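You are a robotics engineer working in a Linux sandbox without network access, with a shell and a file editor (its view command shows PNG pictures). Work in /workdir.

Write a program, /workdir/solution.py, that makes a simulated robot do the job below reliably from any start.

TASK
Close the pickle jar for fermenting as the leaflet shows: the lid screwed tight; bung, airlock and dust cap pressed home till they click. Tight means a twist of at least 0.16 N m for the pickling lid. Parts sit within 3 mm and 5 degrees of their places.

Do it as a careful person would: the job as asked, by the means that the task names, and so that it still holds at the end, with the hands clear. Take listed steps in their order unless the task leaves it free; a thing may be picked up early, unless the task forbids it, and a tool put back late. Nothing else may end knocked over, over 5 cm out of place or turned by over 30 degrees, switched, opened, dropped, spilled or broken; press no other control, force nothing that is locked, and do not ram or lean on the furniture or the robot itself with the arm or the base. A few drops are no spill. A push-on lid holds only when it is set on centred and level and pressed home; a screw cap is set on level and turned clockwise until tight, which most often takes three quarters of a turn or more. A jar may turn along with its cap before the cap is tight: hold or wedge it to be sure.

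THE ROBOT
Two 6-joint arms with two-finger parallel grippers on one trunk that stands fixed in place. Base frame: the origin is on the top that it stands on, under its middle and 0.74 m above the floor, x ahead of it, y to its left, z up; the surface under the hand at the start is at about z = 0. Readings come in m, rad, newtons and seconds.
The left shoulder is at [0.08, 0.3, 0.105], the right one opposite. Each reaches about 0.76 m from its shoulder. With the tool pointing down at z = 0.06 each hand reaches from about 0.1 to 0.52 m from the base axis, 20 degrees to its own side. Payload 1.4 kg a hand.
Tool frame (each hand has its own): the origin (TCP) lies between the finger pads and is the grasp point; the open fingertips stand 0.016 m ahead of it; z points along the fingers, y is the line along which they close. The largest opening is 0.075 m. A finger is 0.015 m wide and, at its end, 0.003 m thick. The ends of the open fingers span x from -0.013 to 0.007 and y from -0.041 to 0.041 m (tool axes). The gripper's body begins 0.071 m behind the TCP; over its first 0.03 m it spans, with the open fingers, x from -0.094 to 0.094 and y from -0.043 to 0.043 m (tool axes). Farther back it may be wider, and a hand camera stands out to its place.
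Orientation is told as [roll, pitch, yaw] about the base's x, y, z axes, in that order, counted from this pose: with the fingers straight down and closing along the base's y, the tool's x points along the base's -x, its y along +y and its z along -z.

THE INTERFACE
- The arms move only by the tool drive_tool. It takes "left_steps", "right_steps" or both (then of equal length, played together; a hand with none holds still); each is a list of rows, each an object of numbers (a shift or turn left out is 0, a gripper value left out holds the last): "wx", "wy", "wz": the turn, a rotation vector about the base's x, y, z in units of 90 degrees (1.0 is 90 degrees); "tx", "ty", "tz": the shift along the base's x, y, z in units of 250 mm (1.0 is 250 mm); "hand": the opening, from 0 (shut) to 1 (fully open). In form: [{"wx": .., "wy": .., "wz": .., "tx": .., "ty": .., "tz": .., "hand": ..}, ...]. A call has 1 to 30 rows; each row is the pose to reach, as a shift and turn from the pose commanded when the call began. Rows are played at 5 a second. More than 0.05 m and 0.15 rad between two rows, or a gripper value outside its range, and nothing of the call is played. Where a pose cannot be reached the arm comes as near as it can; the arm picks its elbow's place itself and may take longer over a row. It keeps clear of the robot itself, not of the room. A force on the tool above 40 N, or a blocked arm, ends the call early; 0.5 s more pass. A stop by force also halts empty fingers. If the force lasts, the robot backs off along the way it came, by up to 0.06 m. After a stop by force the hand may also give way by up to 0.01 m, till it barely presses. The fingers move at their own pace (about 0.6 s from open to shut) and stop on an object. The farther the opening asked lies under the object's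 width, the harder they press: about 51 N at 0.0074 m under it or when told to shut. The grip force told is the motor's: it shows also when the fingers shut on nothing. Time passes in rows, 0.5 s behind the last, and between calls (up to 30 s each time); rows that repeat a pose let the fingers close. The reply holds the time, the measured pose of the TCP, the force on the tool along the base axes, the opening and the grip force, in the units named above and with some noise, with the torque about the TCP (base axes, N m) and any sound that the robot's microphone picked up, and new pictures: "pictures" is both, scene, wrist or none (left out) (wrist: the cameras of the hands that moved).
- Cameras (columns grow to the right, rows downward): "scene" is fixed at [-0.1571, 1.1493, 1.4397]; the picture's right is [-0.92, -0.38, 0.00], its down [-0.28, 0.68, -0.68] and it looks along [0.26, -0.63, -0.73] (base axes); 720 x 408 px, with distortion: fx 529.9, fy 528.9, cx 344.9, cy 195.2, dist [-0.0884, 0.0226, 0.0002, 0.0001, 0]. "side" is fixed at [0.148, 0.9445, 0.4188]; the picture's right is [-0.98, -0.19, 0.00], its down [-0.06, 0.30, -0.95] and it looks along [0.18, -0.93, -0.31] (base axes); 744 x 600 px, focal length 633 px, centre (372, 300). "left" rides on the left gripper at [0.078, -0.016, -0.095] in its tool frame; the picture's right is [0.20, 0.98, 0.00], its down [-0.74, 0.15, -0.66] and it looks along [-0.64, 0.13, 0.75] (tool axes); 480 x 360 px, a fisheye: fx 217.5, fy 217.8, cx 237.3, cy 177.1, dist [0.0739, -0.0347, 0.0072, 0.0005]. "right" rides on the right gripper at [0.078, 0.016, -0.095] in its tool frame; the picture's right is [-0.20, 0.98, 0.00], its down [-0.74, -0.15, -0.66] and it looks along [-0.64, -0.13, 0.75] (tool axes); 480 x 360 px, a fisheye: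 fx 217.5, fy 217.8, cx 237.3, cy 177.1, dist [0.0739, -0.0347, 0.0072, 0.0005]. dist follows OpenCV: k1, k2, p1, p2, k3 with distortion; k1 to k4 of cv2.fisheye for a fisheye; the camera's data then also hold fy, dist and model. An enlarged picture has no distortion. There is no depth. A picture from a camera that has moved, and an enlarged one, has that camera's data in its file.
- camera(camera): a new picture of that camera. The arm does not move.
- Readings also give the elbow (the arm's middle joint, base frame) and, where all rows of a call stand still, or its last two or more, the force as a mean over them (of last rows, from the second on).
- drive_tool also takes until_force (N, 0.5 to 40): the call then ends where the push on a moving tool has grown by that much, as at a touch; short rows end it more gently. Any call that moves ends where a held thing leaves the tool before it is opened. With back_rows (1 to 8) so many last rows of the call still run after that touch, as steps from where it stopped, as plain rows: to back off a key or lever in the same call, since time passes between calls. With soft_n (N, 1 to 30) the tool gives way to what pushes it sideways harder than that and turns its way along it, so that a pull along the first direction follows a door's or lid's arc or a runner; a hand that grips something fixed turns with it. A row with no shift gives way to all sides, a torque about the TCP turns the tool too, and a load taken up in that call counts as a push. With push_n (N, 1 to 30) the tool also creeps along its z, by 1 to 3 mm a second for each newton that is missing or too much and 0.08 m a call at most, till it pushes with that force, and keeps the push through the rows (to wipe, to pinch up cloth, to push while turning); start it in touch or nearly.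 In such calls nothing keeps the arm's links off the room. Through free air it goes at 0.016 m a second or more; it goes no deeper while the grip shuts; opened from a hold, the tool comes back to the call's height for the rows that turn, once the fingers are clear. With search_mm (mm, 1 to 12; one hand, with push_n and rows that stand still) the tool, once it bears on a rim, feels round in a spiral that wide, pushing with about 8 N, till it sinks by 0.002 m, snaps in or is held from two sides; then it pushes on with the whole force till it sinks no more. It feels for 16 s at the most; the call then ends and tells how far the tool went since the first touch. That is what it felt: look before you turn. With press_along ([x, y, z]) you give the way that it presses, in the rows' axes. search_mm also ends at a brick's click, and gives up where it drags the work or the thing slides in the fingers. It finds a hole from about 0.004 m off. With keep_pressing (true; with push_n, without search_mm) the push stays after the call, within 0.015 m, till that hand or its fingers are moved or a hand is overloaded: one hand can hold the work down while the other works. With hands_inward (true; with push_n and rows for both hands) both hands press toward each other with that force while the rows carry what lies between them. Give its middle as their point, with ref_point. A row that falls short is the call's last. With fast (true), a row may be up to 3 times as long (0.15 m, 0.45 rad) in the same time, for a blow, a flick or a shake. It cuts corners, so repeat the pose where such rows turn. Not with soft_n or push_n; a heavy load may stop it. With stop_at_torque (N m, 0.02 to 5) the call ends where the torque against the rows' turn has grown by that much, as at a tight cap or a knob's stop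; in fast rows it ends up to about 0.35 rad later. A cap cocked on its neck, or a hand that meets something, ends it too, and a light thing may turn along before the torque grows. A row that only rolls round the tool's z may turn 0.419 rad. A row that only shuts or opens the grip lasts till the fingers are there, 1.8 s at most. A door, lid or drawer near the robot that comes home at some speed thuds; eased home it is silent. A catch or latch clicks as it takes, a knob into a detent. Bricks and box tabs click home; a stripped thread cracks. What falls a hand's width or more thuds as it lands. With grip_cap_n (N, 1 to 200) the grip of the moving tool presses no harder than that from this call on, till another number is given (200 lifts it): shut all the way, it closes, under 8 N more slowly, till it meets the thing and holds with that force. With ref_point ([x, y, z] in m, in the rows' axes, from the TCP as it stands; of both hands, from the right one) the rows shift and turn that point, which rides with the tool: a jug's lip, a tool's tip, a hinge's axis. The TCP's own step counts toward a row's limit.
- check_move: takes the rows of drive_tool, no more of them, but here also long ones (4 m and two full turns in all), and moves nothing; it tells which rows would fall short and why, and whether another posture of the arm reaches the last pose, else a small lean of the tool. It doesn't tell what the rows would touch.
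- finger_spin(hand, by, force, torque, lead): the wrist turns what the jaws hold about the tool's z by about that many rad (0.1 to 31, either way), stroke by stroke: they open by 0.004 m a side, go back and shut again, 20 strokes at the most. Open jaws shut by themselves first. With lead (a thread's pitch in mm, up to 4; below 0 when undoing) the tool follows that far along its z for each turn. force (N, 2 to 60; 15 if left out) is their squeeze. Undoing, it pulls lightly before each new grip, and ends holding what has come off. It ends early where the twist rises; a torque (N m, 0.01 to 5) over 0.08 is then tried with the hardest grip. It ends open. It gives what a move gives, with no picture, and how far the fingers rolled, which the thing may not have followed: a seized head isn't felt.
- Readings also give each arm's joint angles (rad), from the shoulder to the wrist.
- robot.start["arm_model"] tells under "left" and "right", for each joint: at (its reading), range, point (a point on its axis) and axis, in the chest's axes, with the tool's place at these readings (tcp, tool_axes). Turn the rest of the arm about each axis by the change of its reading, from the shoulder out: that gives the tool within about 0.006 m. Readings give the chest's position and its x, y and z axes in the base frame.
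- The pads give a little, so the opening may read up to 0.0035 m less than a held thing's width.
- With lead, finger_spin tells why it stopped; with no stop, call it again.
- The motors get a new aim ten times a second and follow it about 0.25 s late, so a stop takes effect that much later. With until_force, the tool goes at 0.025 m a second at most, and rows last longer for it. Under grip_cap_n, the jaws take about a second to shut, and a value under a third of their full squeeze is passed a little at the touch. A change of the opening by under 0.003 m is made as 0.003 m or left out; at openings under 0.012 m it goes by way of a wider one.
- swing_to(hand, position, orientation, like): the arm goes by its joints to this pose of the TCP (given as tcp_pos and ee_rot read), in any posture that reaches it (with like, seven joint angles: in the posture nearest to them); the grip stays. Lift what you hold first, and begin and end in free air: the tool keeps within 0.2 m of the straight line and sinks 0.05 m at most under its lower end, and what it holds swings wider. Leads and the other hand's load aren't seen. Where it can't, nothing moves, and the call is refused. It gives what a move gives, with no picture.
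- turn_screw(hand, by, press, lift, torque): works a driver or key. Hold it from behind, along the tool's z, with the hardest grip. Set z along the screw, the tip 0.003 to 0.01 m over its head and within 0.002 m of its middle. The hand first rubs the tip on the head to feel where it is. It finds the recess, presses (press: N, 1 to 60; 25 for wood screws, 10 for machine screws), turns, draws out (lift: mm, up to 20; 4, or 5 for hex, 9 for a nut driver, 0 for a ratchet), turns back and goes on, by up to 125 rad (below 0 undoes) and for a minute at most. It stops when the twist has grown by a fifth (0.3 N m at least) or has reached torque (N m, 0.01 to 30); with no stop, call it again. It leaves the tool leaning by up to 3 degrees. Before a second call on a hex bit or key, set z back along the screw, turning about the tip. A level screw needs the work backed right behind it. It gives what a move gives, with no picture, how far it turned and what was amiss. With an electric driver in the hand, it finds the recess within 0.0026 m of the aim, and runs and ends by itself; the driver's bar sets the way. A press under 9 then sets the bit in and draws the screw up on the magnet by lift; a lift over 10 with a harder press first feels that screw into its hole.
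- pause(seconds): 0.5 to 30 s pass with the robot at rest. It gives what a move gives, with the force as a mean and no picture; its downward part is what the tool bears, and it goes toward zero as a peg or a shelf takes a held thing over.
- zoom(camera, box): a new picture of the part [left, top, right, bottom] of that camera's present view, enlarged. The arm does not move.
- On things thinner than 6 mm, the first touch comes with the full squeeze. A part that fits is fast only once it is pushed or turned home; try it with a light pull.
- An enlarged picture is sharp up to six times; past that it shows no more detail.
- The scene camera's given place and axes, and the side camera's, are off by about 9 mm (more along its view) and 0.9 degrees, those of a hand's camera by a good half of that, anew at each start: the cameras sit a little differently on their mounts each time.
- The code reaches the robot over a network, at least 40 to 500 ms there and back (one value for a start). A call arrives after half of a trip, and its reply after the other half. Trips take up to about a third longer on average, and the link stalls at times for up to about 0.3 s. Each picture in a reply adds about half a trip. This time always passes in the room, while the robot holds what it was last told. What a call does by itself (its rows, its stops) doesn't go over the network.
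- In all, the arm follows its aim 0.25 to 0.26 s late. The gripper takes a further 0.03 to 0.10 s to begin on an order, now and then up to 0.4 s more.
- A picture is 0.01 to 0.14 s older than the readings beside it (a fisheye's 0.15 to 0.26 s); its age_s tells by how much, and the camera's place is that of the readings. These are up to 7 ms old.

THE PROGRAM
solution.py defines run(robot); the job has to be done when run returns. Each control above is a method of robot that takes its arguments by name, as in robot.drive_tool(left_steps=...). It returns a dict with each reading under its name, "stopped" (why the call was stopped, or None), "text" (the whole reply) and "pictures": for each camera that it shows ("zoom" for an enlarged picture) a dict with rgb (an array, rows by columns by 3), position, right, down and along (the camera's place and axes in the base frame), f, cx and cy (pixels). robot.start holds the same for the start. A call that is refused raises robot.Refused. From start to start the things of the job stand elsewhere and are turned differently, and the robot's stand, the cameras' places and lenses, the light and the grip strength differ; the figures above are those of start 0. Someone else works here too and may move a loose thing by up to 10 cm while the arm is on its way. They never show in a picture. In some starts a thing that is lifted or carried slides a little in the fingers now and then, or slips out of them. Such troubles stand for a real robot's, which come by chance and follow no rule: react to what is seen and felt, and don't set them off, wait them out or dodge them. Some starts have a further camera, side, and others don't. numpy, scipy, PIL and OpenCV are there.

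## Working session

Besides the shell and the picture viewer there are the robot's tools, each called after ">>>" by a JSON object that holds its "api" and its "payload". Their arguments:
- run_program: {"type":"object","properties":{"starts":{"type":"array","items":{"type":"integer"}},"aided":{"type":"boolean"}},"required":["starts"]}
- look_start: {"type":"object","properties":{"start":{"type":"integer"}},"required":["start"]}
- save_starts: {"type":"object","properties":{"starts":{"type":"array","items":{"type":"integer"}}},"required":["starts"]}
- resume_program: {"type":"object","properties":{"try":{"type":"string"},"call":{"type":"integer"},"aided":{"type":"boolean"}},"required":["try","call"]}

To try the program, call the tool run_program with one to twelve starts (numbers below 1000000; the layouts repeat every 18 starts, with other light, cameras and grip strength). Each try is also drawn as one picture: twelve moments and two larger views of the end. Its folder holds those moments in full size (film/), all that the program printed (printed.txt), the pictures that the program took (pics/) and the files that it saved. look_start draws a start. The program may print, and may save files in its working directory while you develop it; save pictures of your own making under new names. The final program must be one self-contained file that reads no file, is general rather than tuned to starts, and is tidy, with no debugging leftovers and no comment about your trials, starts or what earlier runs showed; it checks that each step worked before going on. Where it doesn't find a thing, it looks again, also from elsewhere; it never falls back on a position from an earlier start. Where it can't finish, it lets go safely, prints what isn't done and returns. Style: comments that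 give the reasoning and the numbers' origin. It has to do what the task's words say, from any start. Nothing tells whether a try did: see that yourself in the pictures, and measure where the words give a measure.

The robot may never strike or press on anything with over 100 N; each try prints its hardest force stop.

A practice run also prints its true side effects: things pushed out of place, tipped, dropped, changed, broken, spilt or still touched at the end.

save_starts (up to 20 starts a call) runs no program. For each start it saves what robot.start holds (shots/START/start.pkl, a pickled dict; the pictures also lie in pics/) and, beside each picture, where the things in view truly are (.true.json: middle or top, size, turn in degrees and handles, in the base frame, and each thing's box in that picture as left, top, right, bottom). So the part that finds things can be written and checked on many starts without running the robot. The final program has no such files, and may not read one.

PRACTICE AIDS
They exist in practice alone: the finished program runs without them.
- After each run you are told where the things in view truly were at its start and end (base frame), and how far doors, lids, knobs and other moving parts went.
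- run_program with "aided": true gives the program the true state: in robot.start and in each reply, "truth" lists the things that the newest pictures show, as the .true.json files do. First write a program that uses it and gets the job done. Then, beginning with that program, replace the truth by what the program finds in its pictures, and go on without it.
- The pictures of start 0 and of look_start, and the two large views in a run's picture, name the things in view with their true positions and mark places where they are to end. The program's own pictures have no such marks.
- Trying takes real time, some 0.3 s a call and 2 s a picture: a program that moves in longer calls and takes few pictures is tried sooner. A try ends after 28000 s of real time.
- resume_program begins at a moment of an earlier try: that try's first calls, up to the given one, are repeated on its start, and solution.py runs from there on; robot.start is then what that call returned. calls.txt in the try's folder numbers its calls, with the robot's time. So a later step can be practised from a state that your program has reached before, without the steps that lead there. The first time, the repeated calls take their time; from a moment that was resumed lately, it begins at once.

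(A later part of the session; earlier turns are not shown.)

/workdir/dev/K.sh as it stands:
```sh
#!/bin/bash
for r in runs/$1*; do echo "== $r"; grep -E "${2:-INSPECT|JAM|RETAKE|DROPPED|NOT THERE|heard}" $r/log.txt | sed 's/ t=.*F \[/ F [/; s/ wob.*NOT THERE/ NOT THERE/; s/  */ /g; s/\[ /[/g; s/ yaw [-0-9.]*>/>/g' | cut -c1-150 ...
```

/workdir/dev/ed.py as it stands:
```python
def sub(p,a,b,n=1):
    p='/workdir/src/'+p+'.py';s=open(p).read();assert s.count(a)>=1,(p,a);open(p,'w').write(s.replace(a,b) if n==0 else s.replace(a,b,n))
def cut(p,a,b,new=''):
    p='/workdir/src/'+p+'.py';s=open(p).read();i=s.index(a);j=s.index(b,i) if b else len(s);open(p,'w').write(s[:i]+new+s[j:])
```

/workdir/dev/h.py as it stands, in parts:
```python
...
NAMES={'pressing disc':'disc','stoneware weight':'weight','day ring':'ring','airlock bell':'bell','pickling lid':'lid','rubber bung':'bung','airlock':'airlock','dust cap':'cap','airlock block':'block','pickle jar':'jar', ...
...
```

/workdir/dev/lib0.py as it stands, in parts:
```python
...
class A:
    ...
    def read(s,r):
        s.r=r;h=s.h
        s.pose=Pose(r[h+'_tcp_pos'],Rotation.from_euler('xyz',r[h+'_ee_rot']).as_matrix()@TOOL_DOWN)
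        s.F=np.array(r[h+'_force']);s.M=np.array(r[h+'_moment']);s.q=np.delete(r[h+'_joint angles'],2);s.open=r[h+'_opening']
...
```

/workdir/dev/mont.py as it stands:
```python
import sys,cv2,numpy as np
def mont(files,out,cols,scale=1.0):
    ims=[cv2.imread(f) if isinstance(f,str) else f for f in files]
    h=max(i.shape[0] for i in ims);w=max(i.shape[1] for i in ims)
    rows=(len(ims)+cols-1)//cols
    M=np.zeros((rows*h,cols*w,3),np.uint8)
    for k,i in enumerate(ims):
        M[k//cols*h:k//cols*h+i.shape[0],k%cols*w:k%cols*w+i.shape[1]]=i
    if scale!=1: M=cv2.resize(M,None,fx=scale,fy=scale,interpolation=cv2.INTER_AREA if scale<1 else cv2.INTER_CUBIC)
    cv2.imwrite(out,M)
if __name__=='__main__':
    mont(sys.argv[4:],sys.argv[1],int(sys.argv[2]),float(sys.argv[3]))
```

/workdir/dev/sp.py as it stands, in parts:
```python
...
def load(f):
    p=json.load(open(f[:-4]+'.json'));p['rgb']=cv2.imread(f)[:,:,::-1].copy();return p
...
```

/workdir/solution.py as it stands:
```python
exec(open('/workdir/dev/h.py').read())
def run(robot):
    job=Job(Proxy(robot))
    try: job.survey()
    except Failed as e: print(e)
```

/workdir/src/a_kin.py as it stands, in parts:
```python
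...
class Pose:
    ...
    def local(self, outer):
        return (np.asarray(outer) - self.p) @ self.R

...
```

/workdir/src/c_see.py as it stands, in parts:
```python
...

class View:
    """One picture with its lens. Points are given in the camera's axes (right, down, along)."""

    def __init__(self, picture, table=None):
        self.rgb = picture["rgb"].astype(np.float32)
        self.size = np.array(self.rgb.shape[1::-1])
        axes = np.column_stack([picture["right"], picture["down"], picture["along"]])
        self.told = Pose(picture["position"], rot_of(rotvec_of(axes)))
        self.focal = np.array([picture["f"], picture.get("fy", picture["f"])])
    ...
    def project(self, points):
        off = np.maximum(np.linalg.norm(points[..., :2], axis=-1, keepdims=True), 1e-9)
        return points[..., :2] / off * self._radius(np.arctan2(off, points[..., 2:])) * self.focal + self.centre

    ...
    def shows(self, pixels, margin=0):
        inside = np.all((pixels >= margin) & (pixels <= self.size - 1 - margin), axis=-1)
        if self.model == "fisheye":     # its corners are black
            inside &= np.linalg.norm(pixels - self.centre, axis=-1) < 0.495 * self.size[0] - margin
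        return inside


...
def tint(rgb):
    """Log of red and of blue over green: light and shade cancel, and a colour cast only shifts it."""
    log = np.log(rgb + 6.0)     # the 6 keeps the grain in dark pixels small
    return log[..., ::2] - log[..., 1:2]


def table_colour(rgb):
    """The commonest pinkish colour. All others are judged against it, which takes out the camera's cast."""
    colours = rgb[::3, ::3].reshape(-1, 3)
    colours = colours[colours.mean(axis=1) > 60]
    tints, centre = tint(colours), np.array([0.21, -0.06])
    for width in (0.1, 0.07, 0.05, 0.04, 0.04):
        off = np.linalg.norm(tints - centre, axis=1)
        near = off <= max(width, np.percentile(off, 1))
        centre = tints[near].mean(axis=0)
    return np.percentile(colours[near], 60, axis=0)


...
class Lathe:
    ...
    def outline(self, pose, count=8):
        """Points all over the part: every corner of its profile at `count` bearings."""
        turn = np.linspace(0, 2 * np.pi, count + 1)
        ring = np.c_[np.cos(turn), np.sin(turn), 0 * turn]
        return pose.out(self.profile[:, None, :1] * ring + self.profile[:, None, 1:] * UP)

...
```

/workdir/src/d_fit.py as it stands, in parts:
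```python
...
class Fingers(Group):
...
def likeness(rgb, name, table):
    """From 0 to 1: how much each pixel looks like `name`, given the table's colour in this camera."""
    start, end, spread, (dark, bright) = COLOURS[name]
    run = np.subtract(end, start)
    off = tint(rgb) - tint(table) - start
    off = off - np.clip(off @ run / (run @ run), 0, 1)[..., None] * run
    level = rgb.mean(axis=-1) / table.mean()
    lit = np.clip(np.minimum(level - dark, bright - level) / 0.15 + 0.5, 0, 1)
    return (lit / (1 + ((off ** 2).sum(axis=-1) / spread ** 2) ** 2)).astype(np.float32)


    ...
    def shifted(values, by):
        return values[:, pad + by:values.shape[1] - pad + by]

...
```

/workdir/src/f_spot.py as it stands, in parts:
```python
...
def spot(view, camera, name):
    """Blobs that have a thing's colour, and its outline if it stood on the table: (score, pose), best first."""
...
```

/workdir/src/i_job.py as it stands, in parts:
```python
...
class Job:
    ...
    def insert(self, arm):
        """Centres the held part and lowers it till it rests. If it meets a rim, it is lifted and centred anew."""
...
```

>>> {"api": "save_starts", "payload": {"starts": [140,141,142,143,144,145,146,147,148,149,150,151,152,153,154,155,156,157,158,159]}}

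```text
shots/140: start.pkl, pics/000_scene.true.json, pics/000_right.true.json, pics/000_left.true.json, pics/000_side.true.json
shots/141: start.pkl, pics/000_scene.true.json, pics/000_right.true.json, pics/000_left.true.json, pics/000_side.true.json
shots/142: start.pkl, pics/000_scene.true.json, pics/000_right.true.json, pics/000_left.true.json, pics/000_side.true.json
shots/143: start.pkl, pics/000_scene.true.json, pics/000_right.true.json, pics/000_left.true.json, pics/000_side.true.json
shots/144: start.pkl, pics/000_scene.true.json, pics/000_right.true.json, pics/000_left.true.json, pics/000_side.true.json
shots/145: start.pkl, pics/000_scene.true.json, pics/000_right.true.json, pics/000_left.true.json, pics/000_side.true.json
shots/146: start.pkl, pics/000_scene.true.json, pics/000_right.true.json, pics/000_left.true.json, pics/000_side.true.json
shots/147: start.pkl, pics/000_scene.true.json, pics/000_right.true.json, pics/000_left.true.json, pics/000_side.true.json
shots/148: start.pkl, pics/000_scene.true.json, pics/000_right.true.json, pics/000_left.true.json, pics/000_side.true.json
shots/149: start.pkl, pics/000_scene.true.json, pics/000_right.true.json, pics/000_left.true.json, pics/000_side.true.json
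shots/150: start.pkl, pics/000_scene.true.json, pics/000_right.true.json, pics/000_left.true.json, pics/000_side.true.json
shots/151: start.pkl, pics/000_scene.true.json, pics/000_right.true.json, pics/000_left.true.json, pics/000_side.true.json
shots/152: start.pkl, pics/000_scene.true.json, pics/000_right.true.json, pics/000_left.true.json, pics/000_side.true.json
shots/153: start.pkl, pics/000_scene.true.json, pics/000_right.true.json, pics/000_left.true.json, pics/000_side.true.json
shots/154: start.pkl, pics/000_scene.true.json, pics/000_right.true.json, pics/000_left.true.json, pics/000_side.true.json
shots/155: start.pkl, pics/000_scene.true.json, pics/000_right.true.json, pics/000_left.true.json, pics/000_side.true.json
shots/156: start.pkl, pics/000_scene.true.json, pics/000_right.true.json, pics/000_left.true.json, pics/000_side.true.json
shots/157: start.pkl, pics/000_scene.true.json, pics/000_right.true.json, pics/000_left.true.json, pics/000_side.true.json
shots/158: start.pkl, pics/000_scene.true.json, pics/000_right.true.json, pics/000_left.true.json, pics/000_side.true.json
shots/159: start.pkl, pics/000_scene.true.json, pics/000_right.true.json, pics/000_left.true.json, pics/000_side.true.json
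```

>>> {"api": "save_starts", "payload": {"starts": [160,161,162,163,164,165,166,167,168,169,170,171,172,173,174,175,176,177,178,179]}}

```text
shots/160: start.pkl, pics/000_scene.true.json, pics/000_right.true.json, pics/000_left.true.json, pics/000_side.true.json
shots/161: start.pkl, pics/000_scene.true.json, pics/000_right.true.json, pics/000_left.true.json, pics/000_side.true.json
shots/162: start.pkl, pics/000_scene.true.json, pics/000_right.true.json, pics/000_left.true.json, pics/000_side.true.json
shots/163: start.pkl, pics/000_scene.true.json, pics/000_right.true.json, pics/000_left.true.json, pics/000_side.true.json
shots/164: start.pkl, pics/000_scene.true.json, pics/000_right.true.json, pics/000_left.true.json, pics/000_side.true.json
shots/165: start.pkl, pics/000_scene.true.json, pics/000_right.true.json, pics/000_left.true.json, pics/000_side.true.json
shots/166: start.pkl, pics/000_scene.true.json, pics/000_right.true.json, pics/000_left.true.json, pics/000_side.true.json
shots/167: start.pkl, pics/000_scene.true.json, pics/000_right.true.json, pics/000_left.true.json, pics/000_side.true.json
shots/168: start.pkl, pics/000_scene.true.json, pics/000_right.true.json, pics/000_left.true.json, pics/000_side.true.json
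shots/169: start.pkl, pics/000_scene.true.json, pics/000_right.true.json, pics/000_left.true.json, pics/000_side.true.json
shots/170: start.pkl, pics/000_scene.true.json, pics/000_right.true.json, pics/000_left.true.json, pics/000_side.true.json
shots/171: start.pkl, pics/000_scene.true.json, pics/000_right.true.json, pics/000_left.true.json, pics/000_side.true.json
shots/172: start.pkl, pics/000_scene.true.json, pics/000_right.true.json, pics/000_left.true.json, pics/000_side.true.json
shots/173: start.pkl, pics/000_scene.true.json, pics/000_right.true.json, pics/000_left.true.json, pics/000_side.true.json
shots/174: start.pkl, pics/000_scene.true.json, pics/000_right.true.json, pics/000_left.true.json, pics/000_side.true.json
shots/175: start.pkl, pics/000_scene.true.json, pics/000_right.true.json, pics/000_left.true.json, pics/000_side.true.json
shots/176: start.pkl, pics/000_scene.true.json, pics/000_right.true.json, pics/000_left.true.json, pics/000_side.true.json
shots/177: start.pkl, pics/000_scene.true.json, pics/000_right.true.json, pics/000_left.true.json, pics/000_side.true.json
shots/178: start.pkl, pics/000_scene.true.json, pics/000_right.true.json, pics/000_left.true.json, pics/000_side.true.json
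shots/179: start.pkl, pics/000_scene.true.json, pics/000_right.true.json, pics/000_left.true.json, pics/000_side.true.json
```

```bash
cd /workdir && cat > dev/looks.py <<'EOF'
exec(open('/workdir/dev/h.py').read())
rows=[];sc={}
for d in sorted(glob.glob('shots/*'),key=lambda d:int(d[6:])):
    S=int(d[6:]);st=pickle.load(open(d+'/start.pkl','rb'))
    for side in HANDS:
        v=View(st['pictures'][side]);g=v.rgb.mean(2);tb=likeness(v.smooth,'table',v.table)>.8
        tb=cv2.erode(tb.astype('u1'),np.ones((7,7)))>0
        grain=np.std((v.rgb[...,0]-v.rgb[...,2]-cv2.GaussianBlur(v.rgb[...,0]-v.rgb[...,2],(0,0),2))[tb])
        grain2=np.std((g-cv2.GaussianBlur(g,(0,0),2))[tb])
        gr=np.hypot(*np.gradient(g));gr2=np.hypot(*np.gradient(cv2.GaussianBlur(g,(0,0),2)));k=gr2>np.percentile(gr2,99)
        rows.append((S,side,v.table.mean(),*tint(v.table),grain,grain2,np.mean(gr[k]/gr2[k])))
        for t in json.load(open(f'{d}/pics/000_{side}.true.json'))['things']:
            n=NAMES.get(t['name'])
            if n in SHAPES:
                c=np.array(t['centre']);pts=v.told.local(SHAPES[n].outline(ORIGIN.shifted(c*[1,1,0]))).reshape(-1,3);px=v.project(pts)
                if v.shows(px,15).all() and np.linalg.norm(c-v.told.p)<.45:
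                    b=np.array(t['box']).astype(int);f=likeness(v.smooth[max(b[1]-3,0):b[3]+3,max(b[0]-3,0):b[2]+3],'finger',v.table)
                    edge=np.r_[f[0],f[-1],f[:,0],f[:,-1]]
                    if (edge>.5).mean()<.03:
                        s=max([s for s,p in spot(v,v.told,n) if np.linalg.norm((p.p-c)[:2])<.07],default=0);sc.setdefault(n,[]).append((round(float(s),2),S,side[0]))
for i,name in enumerate(['bright','red','blue','cgrain','grain','sharp']):
    r=sorted(rows,key=lambda r:r[2+i]);print(name,[(x[0],x[1][0],round(float(x[2+i]),2)) for x in r[:3]+[r[len(r)//2]]+r[-3:]])
for n,s in sc.items(): s.sort();print(n,len(s),s[:6],s[len(s)//2])
EOF
python dev/looks.py
```

```text
Traceback (most recent call last):
  File "/workdir/dev/looks.py", line 17, in <module>
    b=np.array(t['box']).astype(int);f=likeness(v.smooth[max(b[1]-3,0):b[3]+3,max(b[0]-3,0):b[2]+3],'finger',v.table)
               ~^^^^^^^
KeyError: 'box'
```

```bash
cd /workdir && python -c "
import json;print(json.load(open('shots/100/pics/000_left.true.json'))['things'][0])"; K=$(python -c "
import json;print([k for k in json.load(open('/workdir/shots/100/pics/000_left.true.json'))['things'][0] if 'box' in k][0])"); sed -i "s/t\['box'\]/t['$K']/" dev/looks.py; python dev/looks.py
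```

```text
{'name': 'pressing disc', 'centre': [0.389, 0.232, 0.02], 'size': [0.072, 0.072, 0.04], 'yaw': 86.0, 'tilt': 0, 'foot_top_z': [0.0, 0.04], 'box': [147, 38, 218, 108]}Traceback (most recent call last):
  File "/workdir/dev/looks.py", line 17, in <module>
    b=np.array(t['box']).astype(int);f=likeness(v.smooth[max(b[1]-3,0):b[3]+3,max(b[0]-3,0):b[2]+3],'finger',v.table)
               ~^^^^^^^
KeyError: 'box'
```

```bash
cd /workdir && sed -i "s/if n in SHAPES:/if n in SHAPES and 'box' in t:/" dev/looks.py; python dev/looks.py
```

```text
bright [(141, 'r', 124.74), (139, 'l', 125.12), (169, 'r', 125.36), (151, 'l', 157.74), (109, 'r', 208.98), (170, 'l', 215.76), (125, 'r', 219.33)]
red [(115, 'r', 0.12), (157, 'r', 0.13), (119, 'l', 0.15), (10, 'r', 0.21), (2, 'l', 0.27), (132, 'l', 0.28), (101, 'l', 0.28)]
blue [(101, 'l', -0.15), (119, 'l', -0.13), (2, 'l', -0.12), (164, 'l', -0.06), (165, 'l', 0.01), (158, 'r', 0.01), (115, 'r', 0.02)]
cgrain [(151, 'r', 0.57), (7, 'l', 0.58), (166, 'r', 0.58), (177, 'l', 0.86), (103, 'r', 1.56), (119, 'l', 1.64), (125, 'r', 1.77)]
grain [(2, 'l', 0.93), (127, 'l', 0.96), (166, 'r', 0.96), (128, 'r', 1.47), (103, 'r', 2.47), (125, 'r', 2.68), (119, 'l', 5.41)]
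sharp [(145, 'r', 1.51), (8, 'r', 1.54), (173, 'l', 1.56), (131, 'l', 1.87), (146, 'r', 2.26), (136, 'l', 2.29), (140, 'l', 2.31)]
cap 38 [(0.85, 14, 'r'), (0.88, 103, 'r'), (0.88, 144, 'r'), (0.88, 158, 'r'), (0.91, 150, 'r'), (0.91, 167, 'r')] (0.96, 0, 'r')
block 26 [(0.77, 128, 'r'), (0.79, 2, 'r'), (0.79, 144, 'r'), (0.8, 121, 'r'), (0.81, 3, 'r'), (0.81, 110, 'r')] (0.83, 0, 'r')
bell 28 [(0.73, 124, 'r'), (0.79, 174, 'r'), (0.8, 102, 'r'), (0.82, 12, 'r'), (0.83, 152, 'r'), (0.83, 156, 'r')] (0.88, 170, 'r')
disc 19 [(0.83, 166, 'l'), (0.89, 4, 'l'), (0.9, 141, 'l'), (0.9, 159, 'l'), (0.91, 105, 'l'), (0.91, 154, 'l')] (0.93, 130, 'l')
ring 15 [(0.9, 5, 'r'), (0.9, 131, 'r'), (0.91, 113, 'r'), (0.93, 166, 'l'), (0.94, 149, 'r'), (0.94, 167, 'r')] (0.97, 8, 'l')
lid 22 [(0.34, 119, 'l'), (0.89, 168, 'l'), (0.89, 178, 'l'), (0.9, 4, 'l'), (0.91, 16, 'l'), (0.92, 6, 'l')] (0.97, 137, 'l')
bung 29 [(0.86, 152, 'r'), (0.88, 100, 'r'), (0.88, 159, 'r'), (0.88, 172, 'r'), (0.89, 116, 'r'), (0.9, 105, 'r')] (0.94, 15, 'r')
weight 20 [(0.73, 174, 'r'), (0.78, 12, 'r'), (0.84, 157, 'r'), (0.85, 102, 'r'), (0.87, 121, 'r'), (0.88, 136, 'l')] (0.93, 120, 'r')
airlock 13 [(0.87, 124, 'r'), (0.88, 169, 'r'), (0.89, 115, 'r'), (0.92, 16, 'r'), (0.92, 160, 'r'), (0.93, 106, 'r')] (0.93, 151, 'r')
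```

```bash
cd /workdir && cat > /tmp/v.py <<'EOF'
exec(open('/workdir/dev/h.py').read())
rows=[]
for S,side in [(119,'left'),(101,'left'),(115,'right'),(125,'right')]:
    v=View(pickle.load(open(f'shots/{S}/start.pkl','rb'))['pictures'][side]);l=likeness(v.smooth,'table',v.table);print(S,v.table)
    rows.append(cv2.resize(np.vstack([v.rgb[:,:,::-1],np.dstack([l*255]*3)]).astype('u1'),None,fx=.75,fy=.75))
cv2.imwrite('pics/m.png',np.hstack(rows))
EOF
python /tmp/v.py
```

```text
119 [199.5 171.6 149.1]
101 [228.9 171.4 146.4]
115 [156.  137.7 140.2]
125 [253.7 207.2 197.1]
```

View /workdir/pics/m.png

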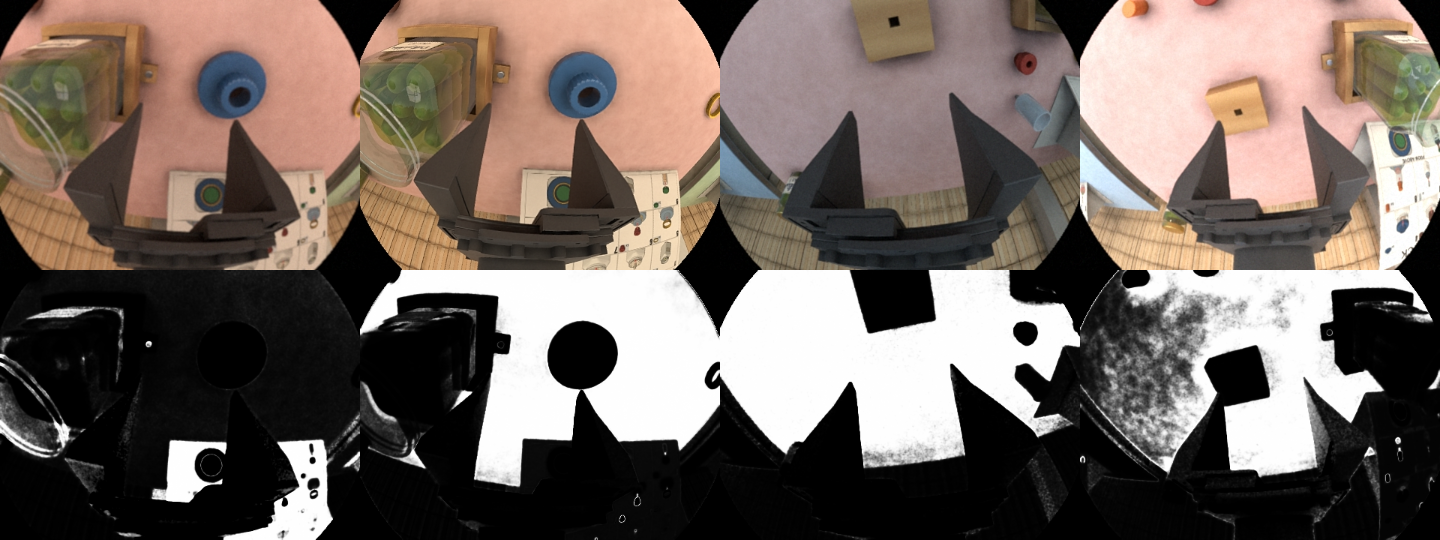

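```bash
cd /workdir && cat > /tmp/e5.py <<'EOF'
exec(open('/workdir/dev/ed.py').read())
cut('c_see','def table_colour','''

# ---''','''def table_colour(rgb):
    """The commonest colour below the hand. All others are judged against it, which takes out the camera's cast."""
    colours = rgb[:len(rgb) // 2:6, ::6].reshape(-1, 3)
    colours = colours[(colours.mean(axis=1) > 80) & (colours.max(axis=1) < CLIPPED)]
    tints = tint(colours)
    alike = np.linalg.norm(tints[:, None] - tints, axis=2) < 0.04
    return np.percentile(colours[alike[np.argmax(alike.sum(axis=1))]], 60, axis=0)
''')
sub('c_see','''class View:''','''CLIPPED = 250       # from here on, a colour channel may be overexposed


class View:''')
sub('d_fit','''    run = np.subtract(end, start)
    off = tint(rgb) - tint(table) - start
''','''    run, lit_tint = np.subtract(end, start), tint(table) + start
    mix = np.exp(np.insert(lit_tint, 1, 0))
    restored = np.minimum(mix * (rgb / mix).max(axis=-1, keepdims=True), 1.12 * rgb)       # what clipping may have cut
    off = tint(np.where(rgb < CLIPPED, rgb, restored)) - lit_tint
''')
EOF
python /tmp/e5.py; python dev/looks.py; echo "exec(open('/workdir/dev/h.py').read())" > solution.py
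```

```text
bright [(139, 'l', 126.41), (169, 'r', 126.64), (3, 'l', 127.1), (173, 'r', 159.45), (138, 'r', 206.23), (170, 'l', 207.18), (109, 'r', 207.99)]
red [(115, 'r', 0.12), (157, 'r', 0.13), (1, 'l', 0.15), (0, 'r', 0.21), (101, 'l', 0.28), (132, 'l', 0.28), (119, 'l', 0.31)]
blue [(101, 'l', -0.15), (119, 'l', -0.12), (2, 'l', -0.12), (109, 'r', -0.06), (165, 'l', 0.01), (158, 'r', 0.01), (115, 'r', 0.02)]
cgrain [(151, 'r', 0.57), (7, 'l', 0.58), (166, 'r', 0.58), (177, 'l', 0.86), (1, 'r', 1.54), (103, 'r', 1.56), (125, 'r', 1.84)]
grain [(2, 'l', 0.93), (166, 'r', 0.96), (127, 'l', 0.96), (128, 'r', 1.46), (1, 'r', 2.4), (103, 'r', 2.47), (125, 'r', 2.54)]
sharp [(145, 'r', 1.51), (8, 'r', 1.54), (173, 'l', 1.56), (131, 'l', 1.87), (146, 'r', 2.26), (136, 'l', 2.29), (140, 'l', 2.31)]
cap 38 [(0.85, 14, 'r'), (0.88, 103, 'r'), (0.88, 144, 'r'), (0.88, 158, 'r'), (0.91, 150, 'r'), (0.91, 167, 'r')] (0.96, 0, 'r')
block 26 [(0.77, 128, 'r'), (0.79, 2, 'r'), (0.79, 144, 'r'), (0.8, 121, 'r'), (0.81, 3, 'r'), (0.81, 110, 'r')] (0.82, 175, 'r')
bell 28 [(0.71, 124, 'r'), (0.79, 174, 'r'), (0.8, 102, 'r'), (0.82, 12, 'r'), (0.83, 152, 'r'), (0.83, 156, 'r')] (0.88, 165, 'r')
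disc 19 [(0.83, 166, 'l'), (0.89, 4, 'l'), (0.9, 159, 'l'), (0.91, 105, 'l'), (0.91, 141, 'l'), (0.91, 154, 'l')] (0.93, 130, 'l')
ring 15 [(0.9, 5, 'r'), (0.9, 131, 'r'), (0.91, 113, 'r'), (0.93, 166, 'l'), (0.94, 149, 'r'), (0.94, 167, 'r')] (0.97, 8, 'l')
lid 22 [(0.89, 168, 'l'), (0.89, 178, 'l'), (0.9, 4, 'l'), (0.91, 16, 'l'), (0.91, 173, 'l'), (0.92, 6, 'l')] (0.97, 148, 'l')
bung 28 [(0.86, 152, 'r'), (0.88, 100, 'r'), (0.88, 159, 'r'), (0.89, 116, 'r'), (0.9, 105, 'r'), (0.9, 117, 'r')] (0.94, 134, 'r')
weight 18 [(0.76, 174, 'r'), (0.8, 12, 'r'), (0.85, 102, 'r'), (0.88, 136, 'l'), (0.89, 139, 'r'), (0.9, 13, 'r')] (0.94, 132, 'l')
airlock 13 [(0.86, 124, 'r'), (0.88, 115, 'r'), (0.88, 169, 'r'), (0.92, 16, 'r'), (0.92, 160, 'r'), (0.93, 7, 'r')] (0.93, 106, 'r')
```

```bash
cd /workdir && cat > /tmp/e6.py <<'EOF'
exec(open('/workdir/dev/ed.py').read())
sub('c_see','''    """The commonest colour below the hand. All others are judged against it, which takes out the camera's cast."""
    colours = rgb[:len(rgb) // 2:6, ::6].reshape(-1, 3)
    colours = colours[(colours.mean(axis=1) > 80) & (colours.max(axis=1) < CLIPPED)]
''','''    """The commonest pink below the hand. All colours are judged against it, which takes out the camera's cast."""
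    colours = rgb[:len(rgb) // 2:6, ::6].reshape(-1, 3)
    pinkish = np.linalg.norm(tint(colours) - [0.21, -0.06], axis=1) < 0.19      # a cast shifts it by up to 0.12
    colours = colours[pinkish & (colours.mean(axis=1) > 80) & (colours.max(axis=1) < CLIPPED)]
''')
EOF
python /tmp/e6.py; python dev/looks.py | head -3
```

```text
bright [(139, 'l', 126.41), (169, 'r', 126.64), (3, 'l', 127.1), (173, 'r', 159.45), (138, 'r', 206.23), (170, 'l', 207.18), (109, 'r', 207.99)]
red [(115, 'r', 0.12), (157, 'r', 0.13), (1, 'l', 0.15), (0, 'r', 0.21), (101, 'l', 0.28), (132, 'l', 0.28), (119, 'l', 0.31)]
blue [(101, 'l', -0.15), (119, 'l', -0.12), (2, 'l', -0.12), (109, 'r', -0.06), (165, 'l', 0.01), (158, 'r', 0.01), (115, 'r', 0.02)]
```

>>> {"api": "run_program", "payload": {"starts": [125,170,119,101,115,141,145,103], "aided": true}}

```text
start 125: the program ran to its end; ended at 640 s after 326 calls; force stops 0; side effects: none; picture: runs/036_start125/film.png
truly, at the start (base frame, m): pressing disc middle [0.422, 0.214, 0.02], turned -81.0 degrees; stoneware weight middle [0.291, -0.158, 0.014], turned -77.0 degrees; day ring middle [0.278, 0.111, 0.006], turned 155.0 degrees; airlock bell middle [0.24, -0.427, 0.017], turned -163.0 degrees; pickling lid middle [0.396, 0.075, 0.021], turned -172.0 degrees; rubber bung middle [0.27, -0.327, 0.013], turned 134.0 degrees; airlock middle [0.243, -0.225, 0.038], turned 9.0 degrees; dust cap middle [0.182, -0.327, 0.007], turned 54.0 degrees; airlock block middle [0.44, -0.34, 0.014], turned -90.0 degrees; pickle jar middle [0.4, -0.12, 0.086], turned -90.0 degrees; pickling leaflet middle [0.672, 0.078, 0.133], turned -101.0 degrees; canning jar middle [0.75, -0.54, 0.059], turned -76.0 degrees
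truly, at the end (base frame, m): pressing disc middle [0.4, -0.121, 0.14], turned -121.0 degrees; stoneware weight middle [0.4, -0.122, 0.139], turned -73.0 degrees; day ring middle [0.399, -0.12, 0.173], turned 120.0 degrees; airlock bell middle [0.401, -0.121, 0.23], turned -29.0 degrees; pickling lid middle [0.4, -0.12, 0.17], turned 75.0 degrees; rubber bung middle [0.4, -0.12, 0.19], turned -100.0 degrees; airlock middle [0.4, -0.12, 0.221], turned 28.0 degrees; dust cap middle [0.4, -0.12, 0.256], turned -158.0 degrees; airlock block middle [0.44, -0.34, 0.014], turned -90.0 degrees; pickle jar middle [0.4, -0.12, 0.086], turned -92.0 degrees
The jar is closed: the lid is tight, and the bung, the airlock and the cap are home.

start 170: the program ran to its end; ended at 545 s after 318 calls; force stops 0; side effects: none; picture: runs/036_start170/film.png
truly, at the start (base frame, m): pressing disc middle [0.224, 0.124, 0.02], turned -148.0 degrees; stoneware weight middle [0.2, -0.015, 0.014], turned 27.0 degrees; day ring middle [0.392, 0.23, 0.006], turned -84.0 degrees; airlock bell middle [0.346, -0.387, 0.017], turned -72.0 degrees; pickling lid middle [0.35, 0.024, 0.021], turned -78.0 degrees; rubber bung middle [0.399, -0.489, 0.013], turned -82.0 degrees; airlock middle [0.544, -0.133, 0.038], turned -98.0 degrees; dust cap middle [0.326, -0.325, 0.007], turned 165.0 degrees; airlock block middle [0.44, -0.34, 0.014], turned -90.0 degrees; pickle jar middle [0.4, -0.12, 0.086], turned -90.0 degrees; pickling leaflet middle [0.668, 0.166, 0.133], turned -95.0 degrees
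truly, at the end (base frame, m): pressing disc middle [0.4, -0.121, 0.14], turned 168.0 degrees; stoneware weight middle [0.399, -0.12, 0.139], turned -12.0 degrees; day ring middle [0.4, -0.119, 0.173], turned -114.0 degrees; airlock bell middle [0.399, -0.12, 0.23], turned -8.0 degrees; pickling lid middle [0.4, -0.12, 0.17], turned 171.0 degrees; rubber bung middle [0.4, -0.12, 0.19], turned -25.0 degrees; airlock middle [0.4, -0.12, 0.221], turned -118.0 degrees; dust cap middle [0.4, -0.12, 0.256], turned -162.0 degrees; airlock block middle [0.44, -0.34, 0.014], turned -90.0 degrees; pickle jar middle [0.4, -0.12, 0.086], turned -92.0 degrees
The jar is closed: the lid is tight, and the bung, the airlock and the cap are home.

start 119: the program ran to its end; ended at 642 s after 326 calls; force stops 0; side effects: none; picture: runs/036_start119/film.png
truly, at the start (base frame, m): pressing disc middle [0.139, 0.531, 0.02], turned -88.0 degrees; stoneware weight middle [0.299, 0.071, 0.014], turned -30.0 degrees; day ring middle [0.34, 0.677, 0.006], turned -147.0 degrees; airlock bell middle [0.121, 0.048, 0.017], turned 116.0 degrees; pickling lid middle [0.395, 0.36, 0.021], turned -111.0 degrees; rubber bung middle [0.213, 0.149, 0.013], turned -129.0 degrees; airlock middle [0.286, -0.101, 0.038], turned 173.0 degrees; dust cap middle [0.334, -0.234, 0.007], turned -122.0 degrees; pickle jar middle [0.4, 0.18, 0.086], turned -90.0 degrees; airlock block middle [0.44, -0.04, 0.014], turned -90.0 degrees; canning jar middle [0.72, -0.35, 0.059], turned -101.0 degrees; pickling leaflet middle [0.659, 0.525, 0.133], turned -84.0 degrees; canning jar middle [0.75, -0.24, 0.059], turned -76.0 degrees
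truly, at the end (base frame, m): pressing disc middle [0.399, 0.18, 0.14], turned 174.0 degrees; stoneware weight middle [0.4, 0.18, 0.139], turned -58.0 degrees; day ring middle [0.4, 0.181, 0.173], turned 138.0 degrees; pickling lid middle [0.4, 0.18, 0.17], turned 123.0 degrees; rubber bung middle [0.4, 0.18, 0.19], turned 163.0 degrees; airlock middle [0.4, 0.18, 0.221], turned -145.0 degrees; dust cap middle [0.4, 0.18, 0.256], turned -76.0 degrees; pickle jar middle [0.4, 0.18, 0.086], turned -92.0 degrees; pickling leaflet middle [0.659, 0.525, 0.133], turned -84.0 degrees
The jar is closed: the lid is tight, and the bung, the airlock and the cap are home.

start 101: the program ran to its end; ended at 544 s after 335 calls; force stops 0; side effects: none; picture: runs/036_start101/film.png
truly, at the start (base frame, m): pressing disc middle [0.139, 0.531, 0.02], turned -88.0 degrees; stoneware weight middle [0.299, 0.071, 0.014], turned -30.0 degrees; day ring middle [0.34, 0.677, 0.006], turned -147.0 degrees; airlock bell middle [0.121, 0.048, 0.017], turned 116.0 degrees; pickling lid middle [0.395, 0.36, 0.021], turned -111.0 degrees; rubber bung middle [0.213, 0.149, 0.013], turned -129.0 degrees; airlock middle [0.286, -0.101, 0.038], turned 173.0 degrees; dust cap middle [0.334, -0.234, 0.007], turned -122.0 degrees; pickle jar middle [0.4, 0.18, 0.086], turned -90.0 degrees; airlock block middle [0.44, -0.04, 0.014], turned -90.0 degrees; canning jar middle [0.72, -0.35, 0.059], turned -101.0 degrees; pickling leaflet middle [0.659, 0.525, 0.133], turned -84.0 degrees; canning jar middle [0.75, -0.24, 0.059], turned -76.0 degrees
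truly, at the end (base frame, m): pressing disc middle [0.399, 0.18, 0.14], turned 176.0 degrees; stoneware weight middle [0.399, 0.18, 0.139], turned 12.0 degrees; day ring middle [0.4, 0.18, 0.173], turned 134.0 degrees; pickling lid middle [0.4, 0.18, 0.17], turned 127.0 degrees; rubber bung middle [0.4, 0.18, 0.19], turned 171.0 degrees; airlock middle [0.4, 0.18, 0.221], turned -147.0 degrees; dust cap middle [0.4, 0.18, 0.256], turned -75.0 degrees; pickle jar middle [0.4, 0.18, 0.086], turned -91.0 degrees; pickling leaflet middle [0.659, 0.525, 0.133], turned -84.0 degrees
The jar is closed: the lid is tight, and the bung, the airlock and the cap are home.

start 115: the program ran to its end; ended at 525 s after 307 calls; force stops 0; side effects: none; picture: runs/036_start115/film.png
truly, at the start (base frame, m): pressing disc middle [0.287, 0.103, 0.02], turned 11.0 degrees; stoneware weight middle [0.264, 0.21, 0.014], turned -148.0 degrees; day ring middle [0.388, 0.06, 0.006], turned 83.0 degrees; airlock bell middle [0.226, -0.307, 0.017], turned -61.0 degrees; pickling lid middle [0.154, 0.002, 0.021], turned 127.0 degrees; rubber bung middle [0.412, -0.109, 0.013], turned -11.0 degrees; airlock middle [0.479, -0.103, 0.038], turned 35.0 degrees; dust cap middle [0.154, -0.167, 0.007], turned -53.0 degrees; airlock block middle [0.34, -0.29, 0.014], turned -90.0 degrees; pickling leaflet middle [0.559, 0.211, 0.133], turned -96.0 degrees; pickle jar middle [0.3, -0.07, 0.086], turned -90.0 degrees; canning jar middle [0.65, -0.49, 0.059], turned -76.0 degrees; canning jar middle [0.62, -0.6, 0.059], turned -101.0 degrees
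truly, at the end (base frame, m): pressing disc middle [0.301, -0.071, 0.14], turned -9.0 degrees; stoneware weight middle [0.3, -0.071, 0.139], turned -175.0 degrees; day ring middle [0.301, -0.07, 0.173], turned 41.0 degrees; airlock bell middle [0.298, -0.071, 0.23], turned -36.0 degrees; pickling lid middle [0.3, -0.07, 0.17], turned 61.0 degrees; rubber bung middle [0.3, -0.07, 0.19], turned 5.0 degrees; airlock middle [0.3, -0.07, 0.221], turned 43.0 degrees; dust cap middle [0.3, -0.07, 0.256], turned -19.0 degrees; airlock block middle [0.34, -0.29, 0.014], turned -90.0 degrees; pickling leaflet middle [0.559, 0.211, 0.133], turned -96.0 degrees; pickle jar middle [0.3, -0.07, 0.086], turned -92.0 degrees; canning jar middle [0.65, -0.49, 0.059], turned -76.0 degrees; canning jar middle [0.62, -0.6, 0.059], turned -101.0 degrees
The jar is closed: the lid is tight, and the bung, the airlock and the cap are home.

start 141: the program ran to its end; ended at 474 s after 275 calls; force stops 0; side effects: none; picture: runs/036_start141/film.png
truly, at the start (base frame, m): pressing disc middle [0.4, 0.159, 0.02], turned -66.0 degrees; stoneware weight middle [0.114, 0.173, 0.014], turned -120.0 degrees; day ring middle [0.228, -0.043, 0.006], turned 137.0 degrees; airlock bell middle [0.298, -0.233, 0.017], turned -7.0 degrees; pickling lid middle [0.573, -0.128, 0.021], turned -143.0 degrees; rubber bung middle [0.359, -0.437, 0.013], turned 30.0 degrees; airlock middle [0.203, -0.191, 0.038], turned -121.0 degrees; dust cap middle [0.535, -0.401, 0.007], turned -8.0 degrees; airlock block middle [0.44, -0.34, 0.014], turned -90.0 degrees; pickle jar middle [0.4, -0.12, 0.086], turned -90.0 degrees; pickling leaflet middle [0.604, 0.269, 0.133],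 turned -83.0 degrees; canning jar middle [0.75, -0.54, 0.059], turned -76.0 degrees
truly, at the end (base frame, m): pressing disc middle [0.399, -0.121, 0.14], turned -95.0 degrees; stoneware weight middle [0.4, -0.12, 0.139], turned 153.0 degrees; day ring middle [0.399, -0.119, 0.173], turned 108.0 degrees; airlock bell middle [0.399, -0.12, 0.23], turned -42.0 degrees; pickling lid middle [0.4, -0.12, 0.17], turned 105.0 degrees; rubber bung middle [0.4, -0.12, 0.19], turned 84.0 degrees; airlock middle [0.4, -0.12, 0.221], turned -97.0 degrees; dust cap middle [0.535, -0.401, 0.007], turned -8.0 degrees; airlock block middle [0.44, -0.34, 0.014], turned -90.0 degrees; pickle jar middle [0.4, -0.12, 0.086], turned -92.0 degrees; pickling leaflet middle [0.604, 0.269, 0.133], turned -83.0 degrees
Stopped, as the right arm is blocked. Not fitted: bell, cap.

start 145: the program ran to its end; ended at 825 s after 413 calls; force stops 0; side effects: none; picture: runs/036_start145/film.png
truly, at the start (base frame, m): pressing disc middle [0.287, 0.231, 0.02], turned -99.0 degrees; stoneware weight middle [0.451, -0.343, 0.014], turned 55.0 degrees; day ring middle [0.217, -0.016, 0.006], turned -100.0 degrees; airlock bell middle [0.139, -0.428, 0.017], turned -114.0 degrees; pickling lid middle [0.409, -0.014, 0.021], turned -177.0 degrees; rubber bung middle [0.545, -0.218, 0.013], turned 61.0 degrees; airlock middle [0.281, -0.252, 0.038], turned 58.0 degrees; dust cap middle [0.131, -0.371, 0.007], turned 177.0 degrees; airlock block middle [0.44, -0.44, 0.014], turned -90.0 degrees; pickling leaflet middle [0.63, 0.053, 0.133], turned -98.0 degrees; pickle jar middle [0.4, -0.22, 0.086], turned -90.0 degrees
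truly, at the end (base frame, m): pressing disc middle [0.399, -0.22, 0.14], turned -154.0 degrees; stoneware weight middle [0.4, -0.22, 0.139], turned 23.0 degrees; day ring middle [0.399, -0.22, 0.173], turned -149.0 degrees; airlock bell middle [0.4, -0.22, 0.23], turned -82.0 degrees; pickling lid middle [0.4, -0.22, 0.17], turned 65.0 degrees; rubber bung middle [0.4, -0.22, 0.19], turned 7.0 degrees; airlock middle [0.4, -0.22, 0.221], turned -11.0 degrees; dust cap middle [0.4, -0.22, 0.256], turned -31.0 degrees; airlock block middle [0.44, -0.44, 0.014], turned -90.0 degrees; pickle jar middle [0.4, -0.22, 0.086], turned -91.0 degrees; pressing plunger middle [0.4, 0.79, 0.05], turned -90.0 degrees
The jar is closed: the lid is tight, and the bung, the airlock and the cap are home.

start 103: the program ran to its end; ended at 610 s after 327 calls; force stops 0; side effects: none; picture: runs/036_start103/film.png
truly, at the start (base frame, m): pressing disc middle [0.232, 0.134, 0.02], turned 67.0 degrees; stoneware weight middle [0.517, -0.087, 0.014], turned 44.0 degrees; day ring middle [0.264, 0.295, 0.006], turned 120.0 degrees; airlock bell middle [0.155, -0.131, 0.017], turned -89.0 degrees; pickling lid middle [0.416, 0.195, 0.021], turned -40.0 degrees; rubber bung middle [0.322, -0.223, 0.013], turned 114.0 degrees; airlock middle [0.556, -0.266, 0.038], turned 59.0 degrees; dust cap middle [0.356, -0.346, 0.007], turned 103.0 degrees; airlock block middle [0.44, -0.29, 0.014], turned -90.0 degrees; pickle jar middle [0.4, -0.07, 0.086], turned -90.0 degrees; pickling leaflet middle [0.682, 0.185, 0.133], turned -91.0 degrees; canning jar middle [0.75, -0.49, 0.059], turned -76.0 degrees; canning jar middle [0.72, -0.6, 0.059], turned -101.0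 degrees
truly, at the end (base frame, m): pressing disc middle [0.4, -0.07, 0.14], turned 32.0 degrees; stoneware weight middle [0.399, -0.071, 0.139], turned 30.0 degrees; day ring middle [0.399, -0.07, 0.173], turned 160.0 degrees; airlock bell middle [0.402, -0.071, 0.23], turned 174.0 degrees; pickling lid middle [0.4, -0.07, 0.17], turned -162.0 degrees; rubber bung middle [0.4, -0.07, 0.19], turned 134.0 degrees; airlock middle [0.4, -0.07, 0.221], turned 87.0 degrees; dust cap middle [0.4, -0.07, 0.256], turned 137.0 degrees; airlock block middle [0.44, -0.29, 0.014], turned -90.0 degrees; pickle jar middle [0.4, -0.07, 0.086], turned -91.0 degrees
The jar is closed: the lid is tight, and the bung, the airlock and the cap are home.
```

```bash
cd /workdir && dev/K.sh 032 'JAM|RETAKE|DROPPED|NOT THERE|pop|via|REPLAN' | grep -v "^The jar is"
```

```text
== runs/032*grep: runs/032*/log.txt: No such file or directory
tail: cannot open 'runs/032*/printed.txt' for reading: No such file or directory
```

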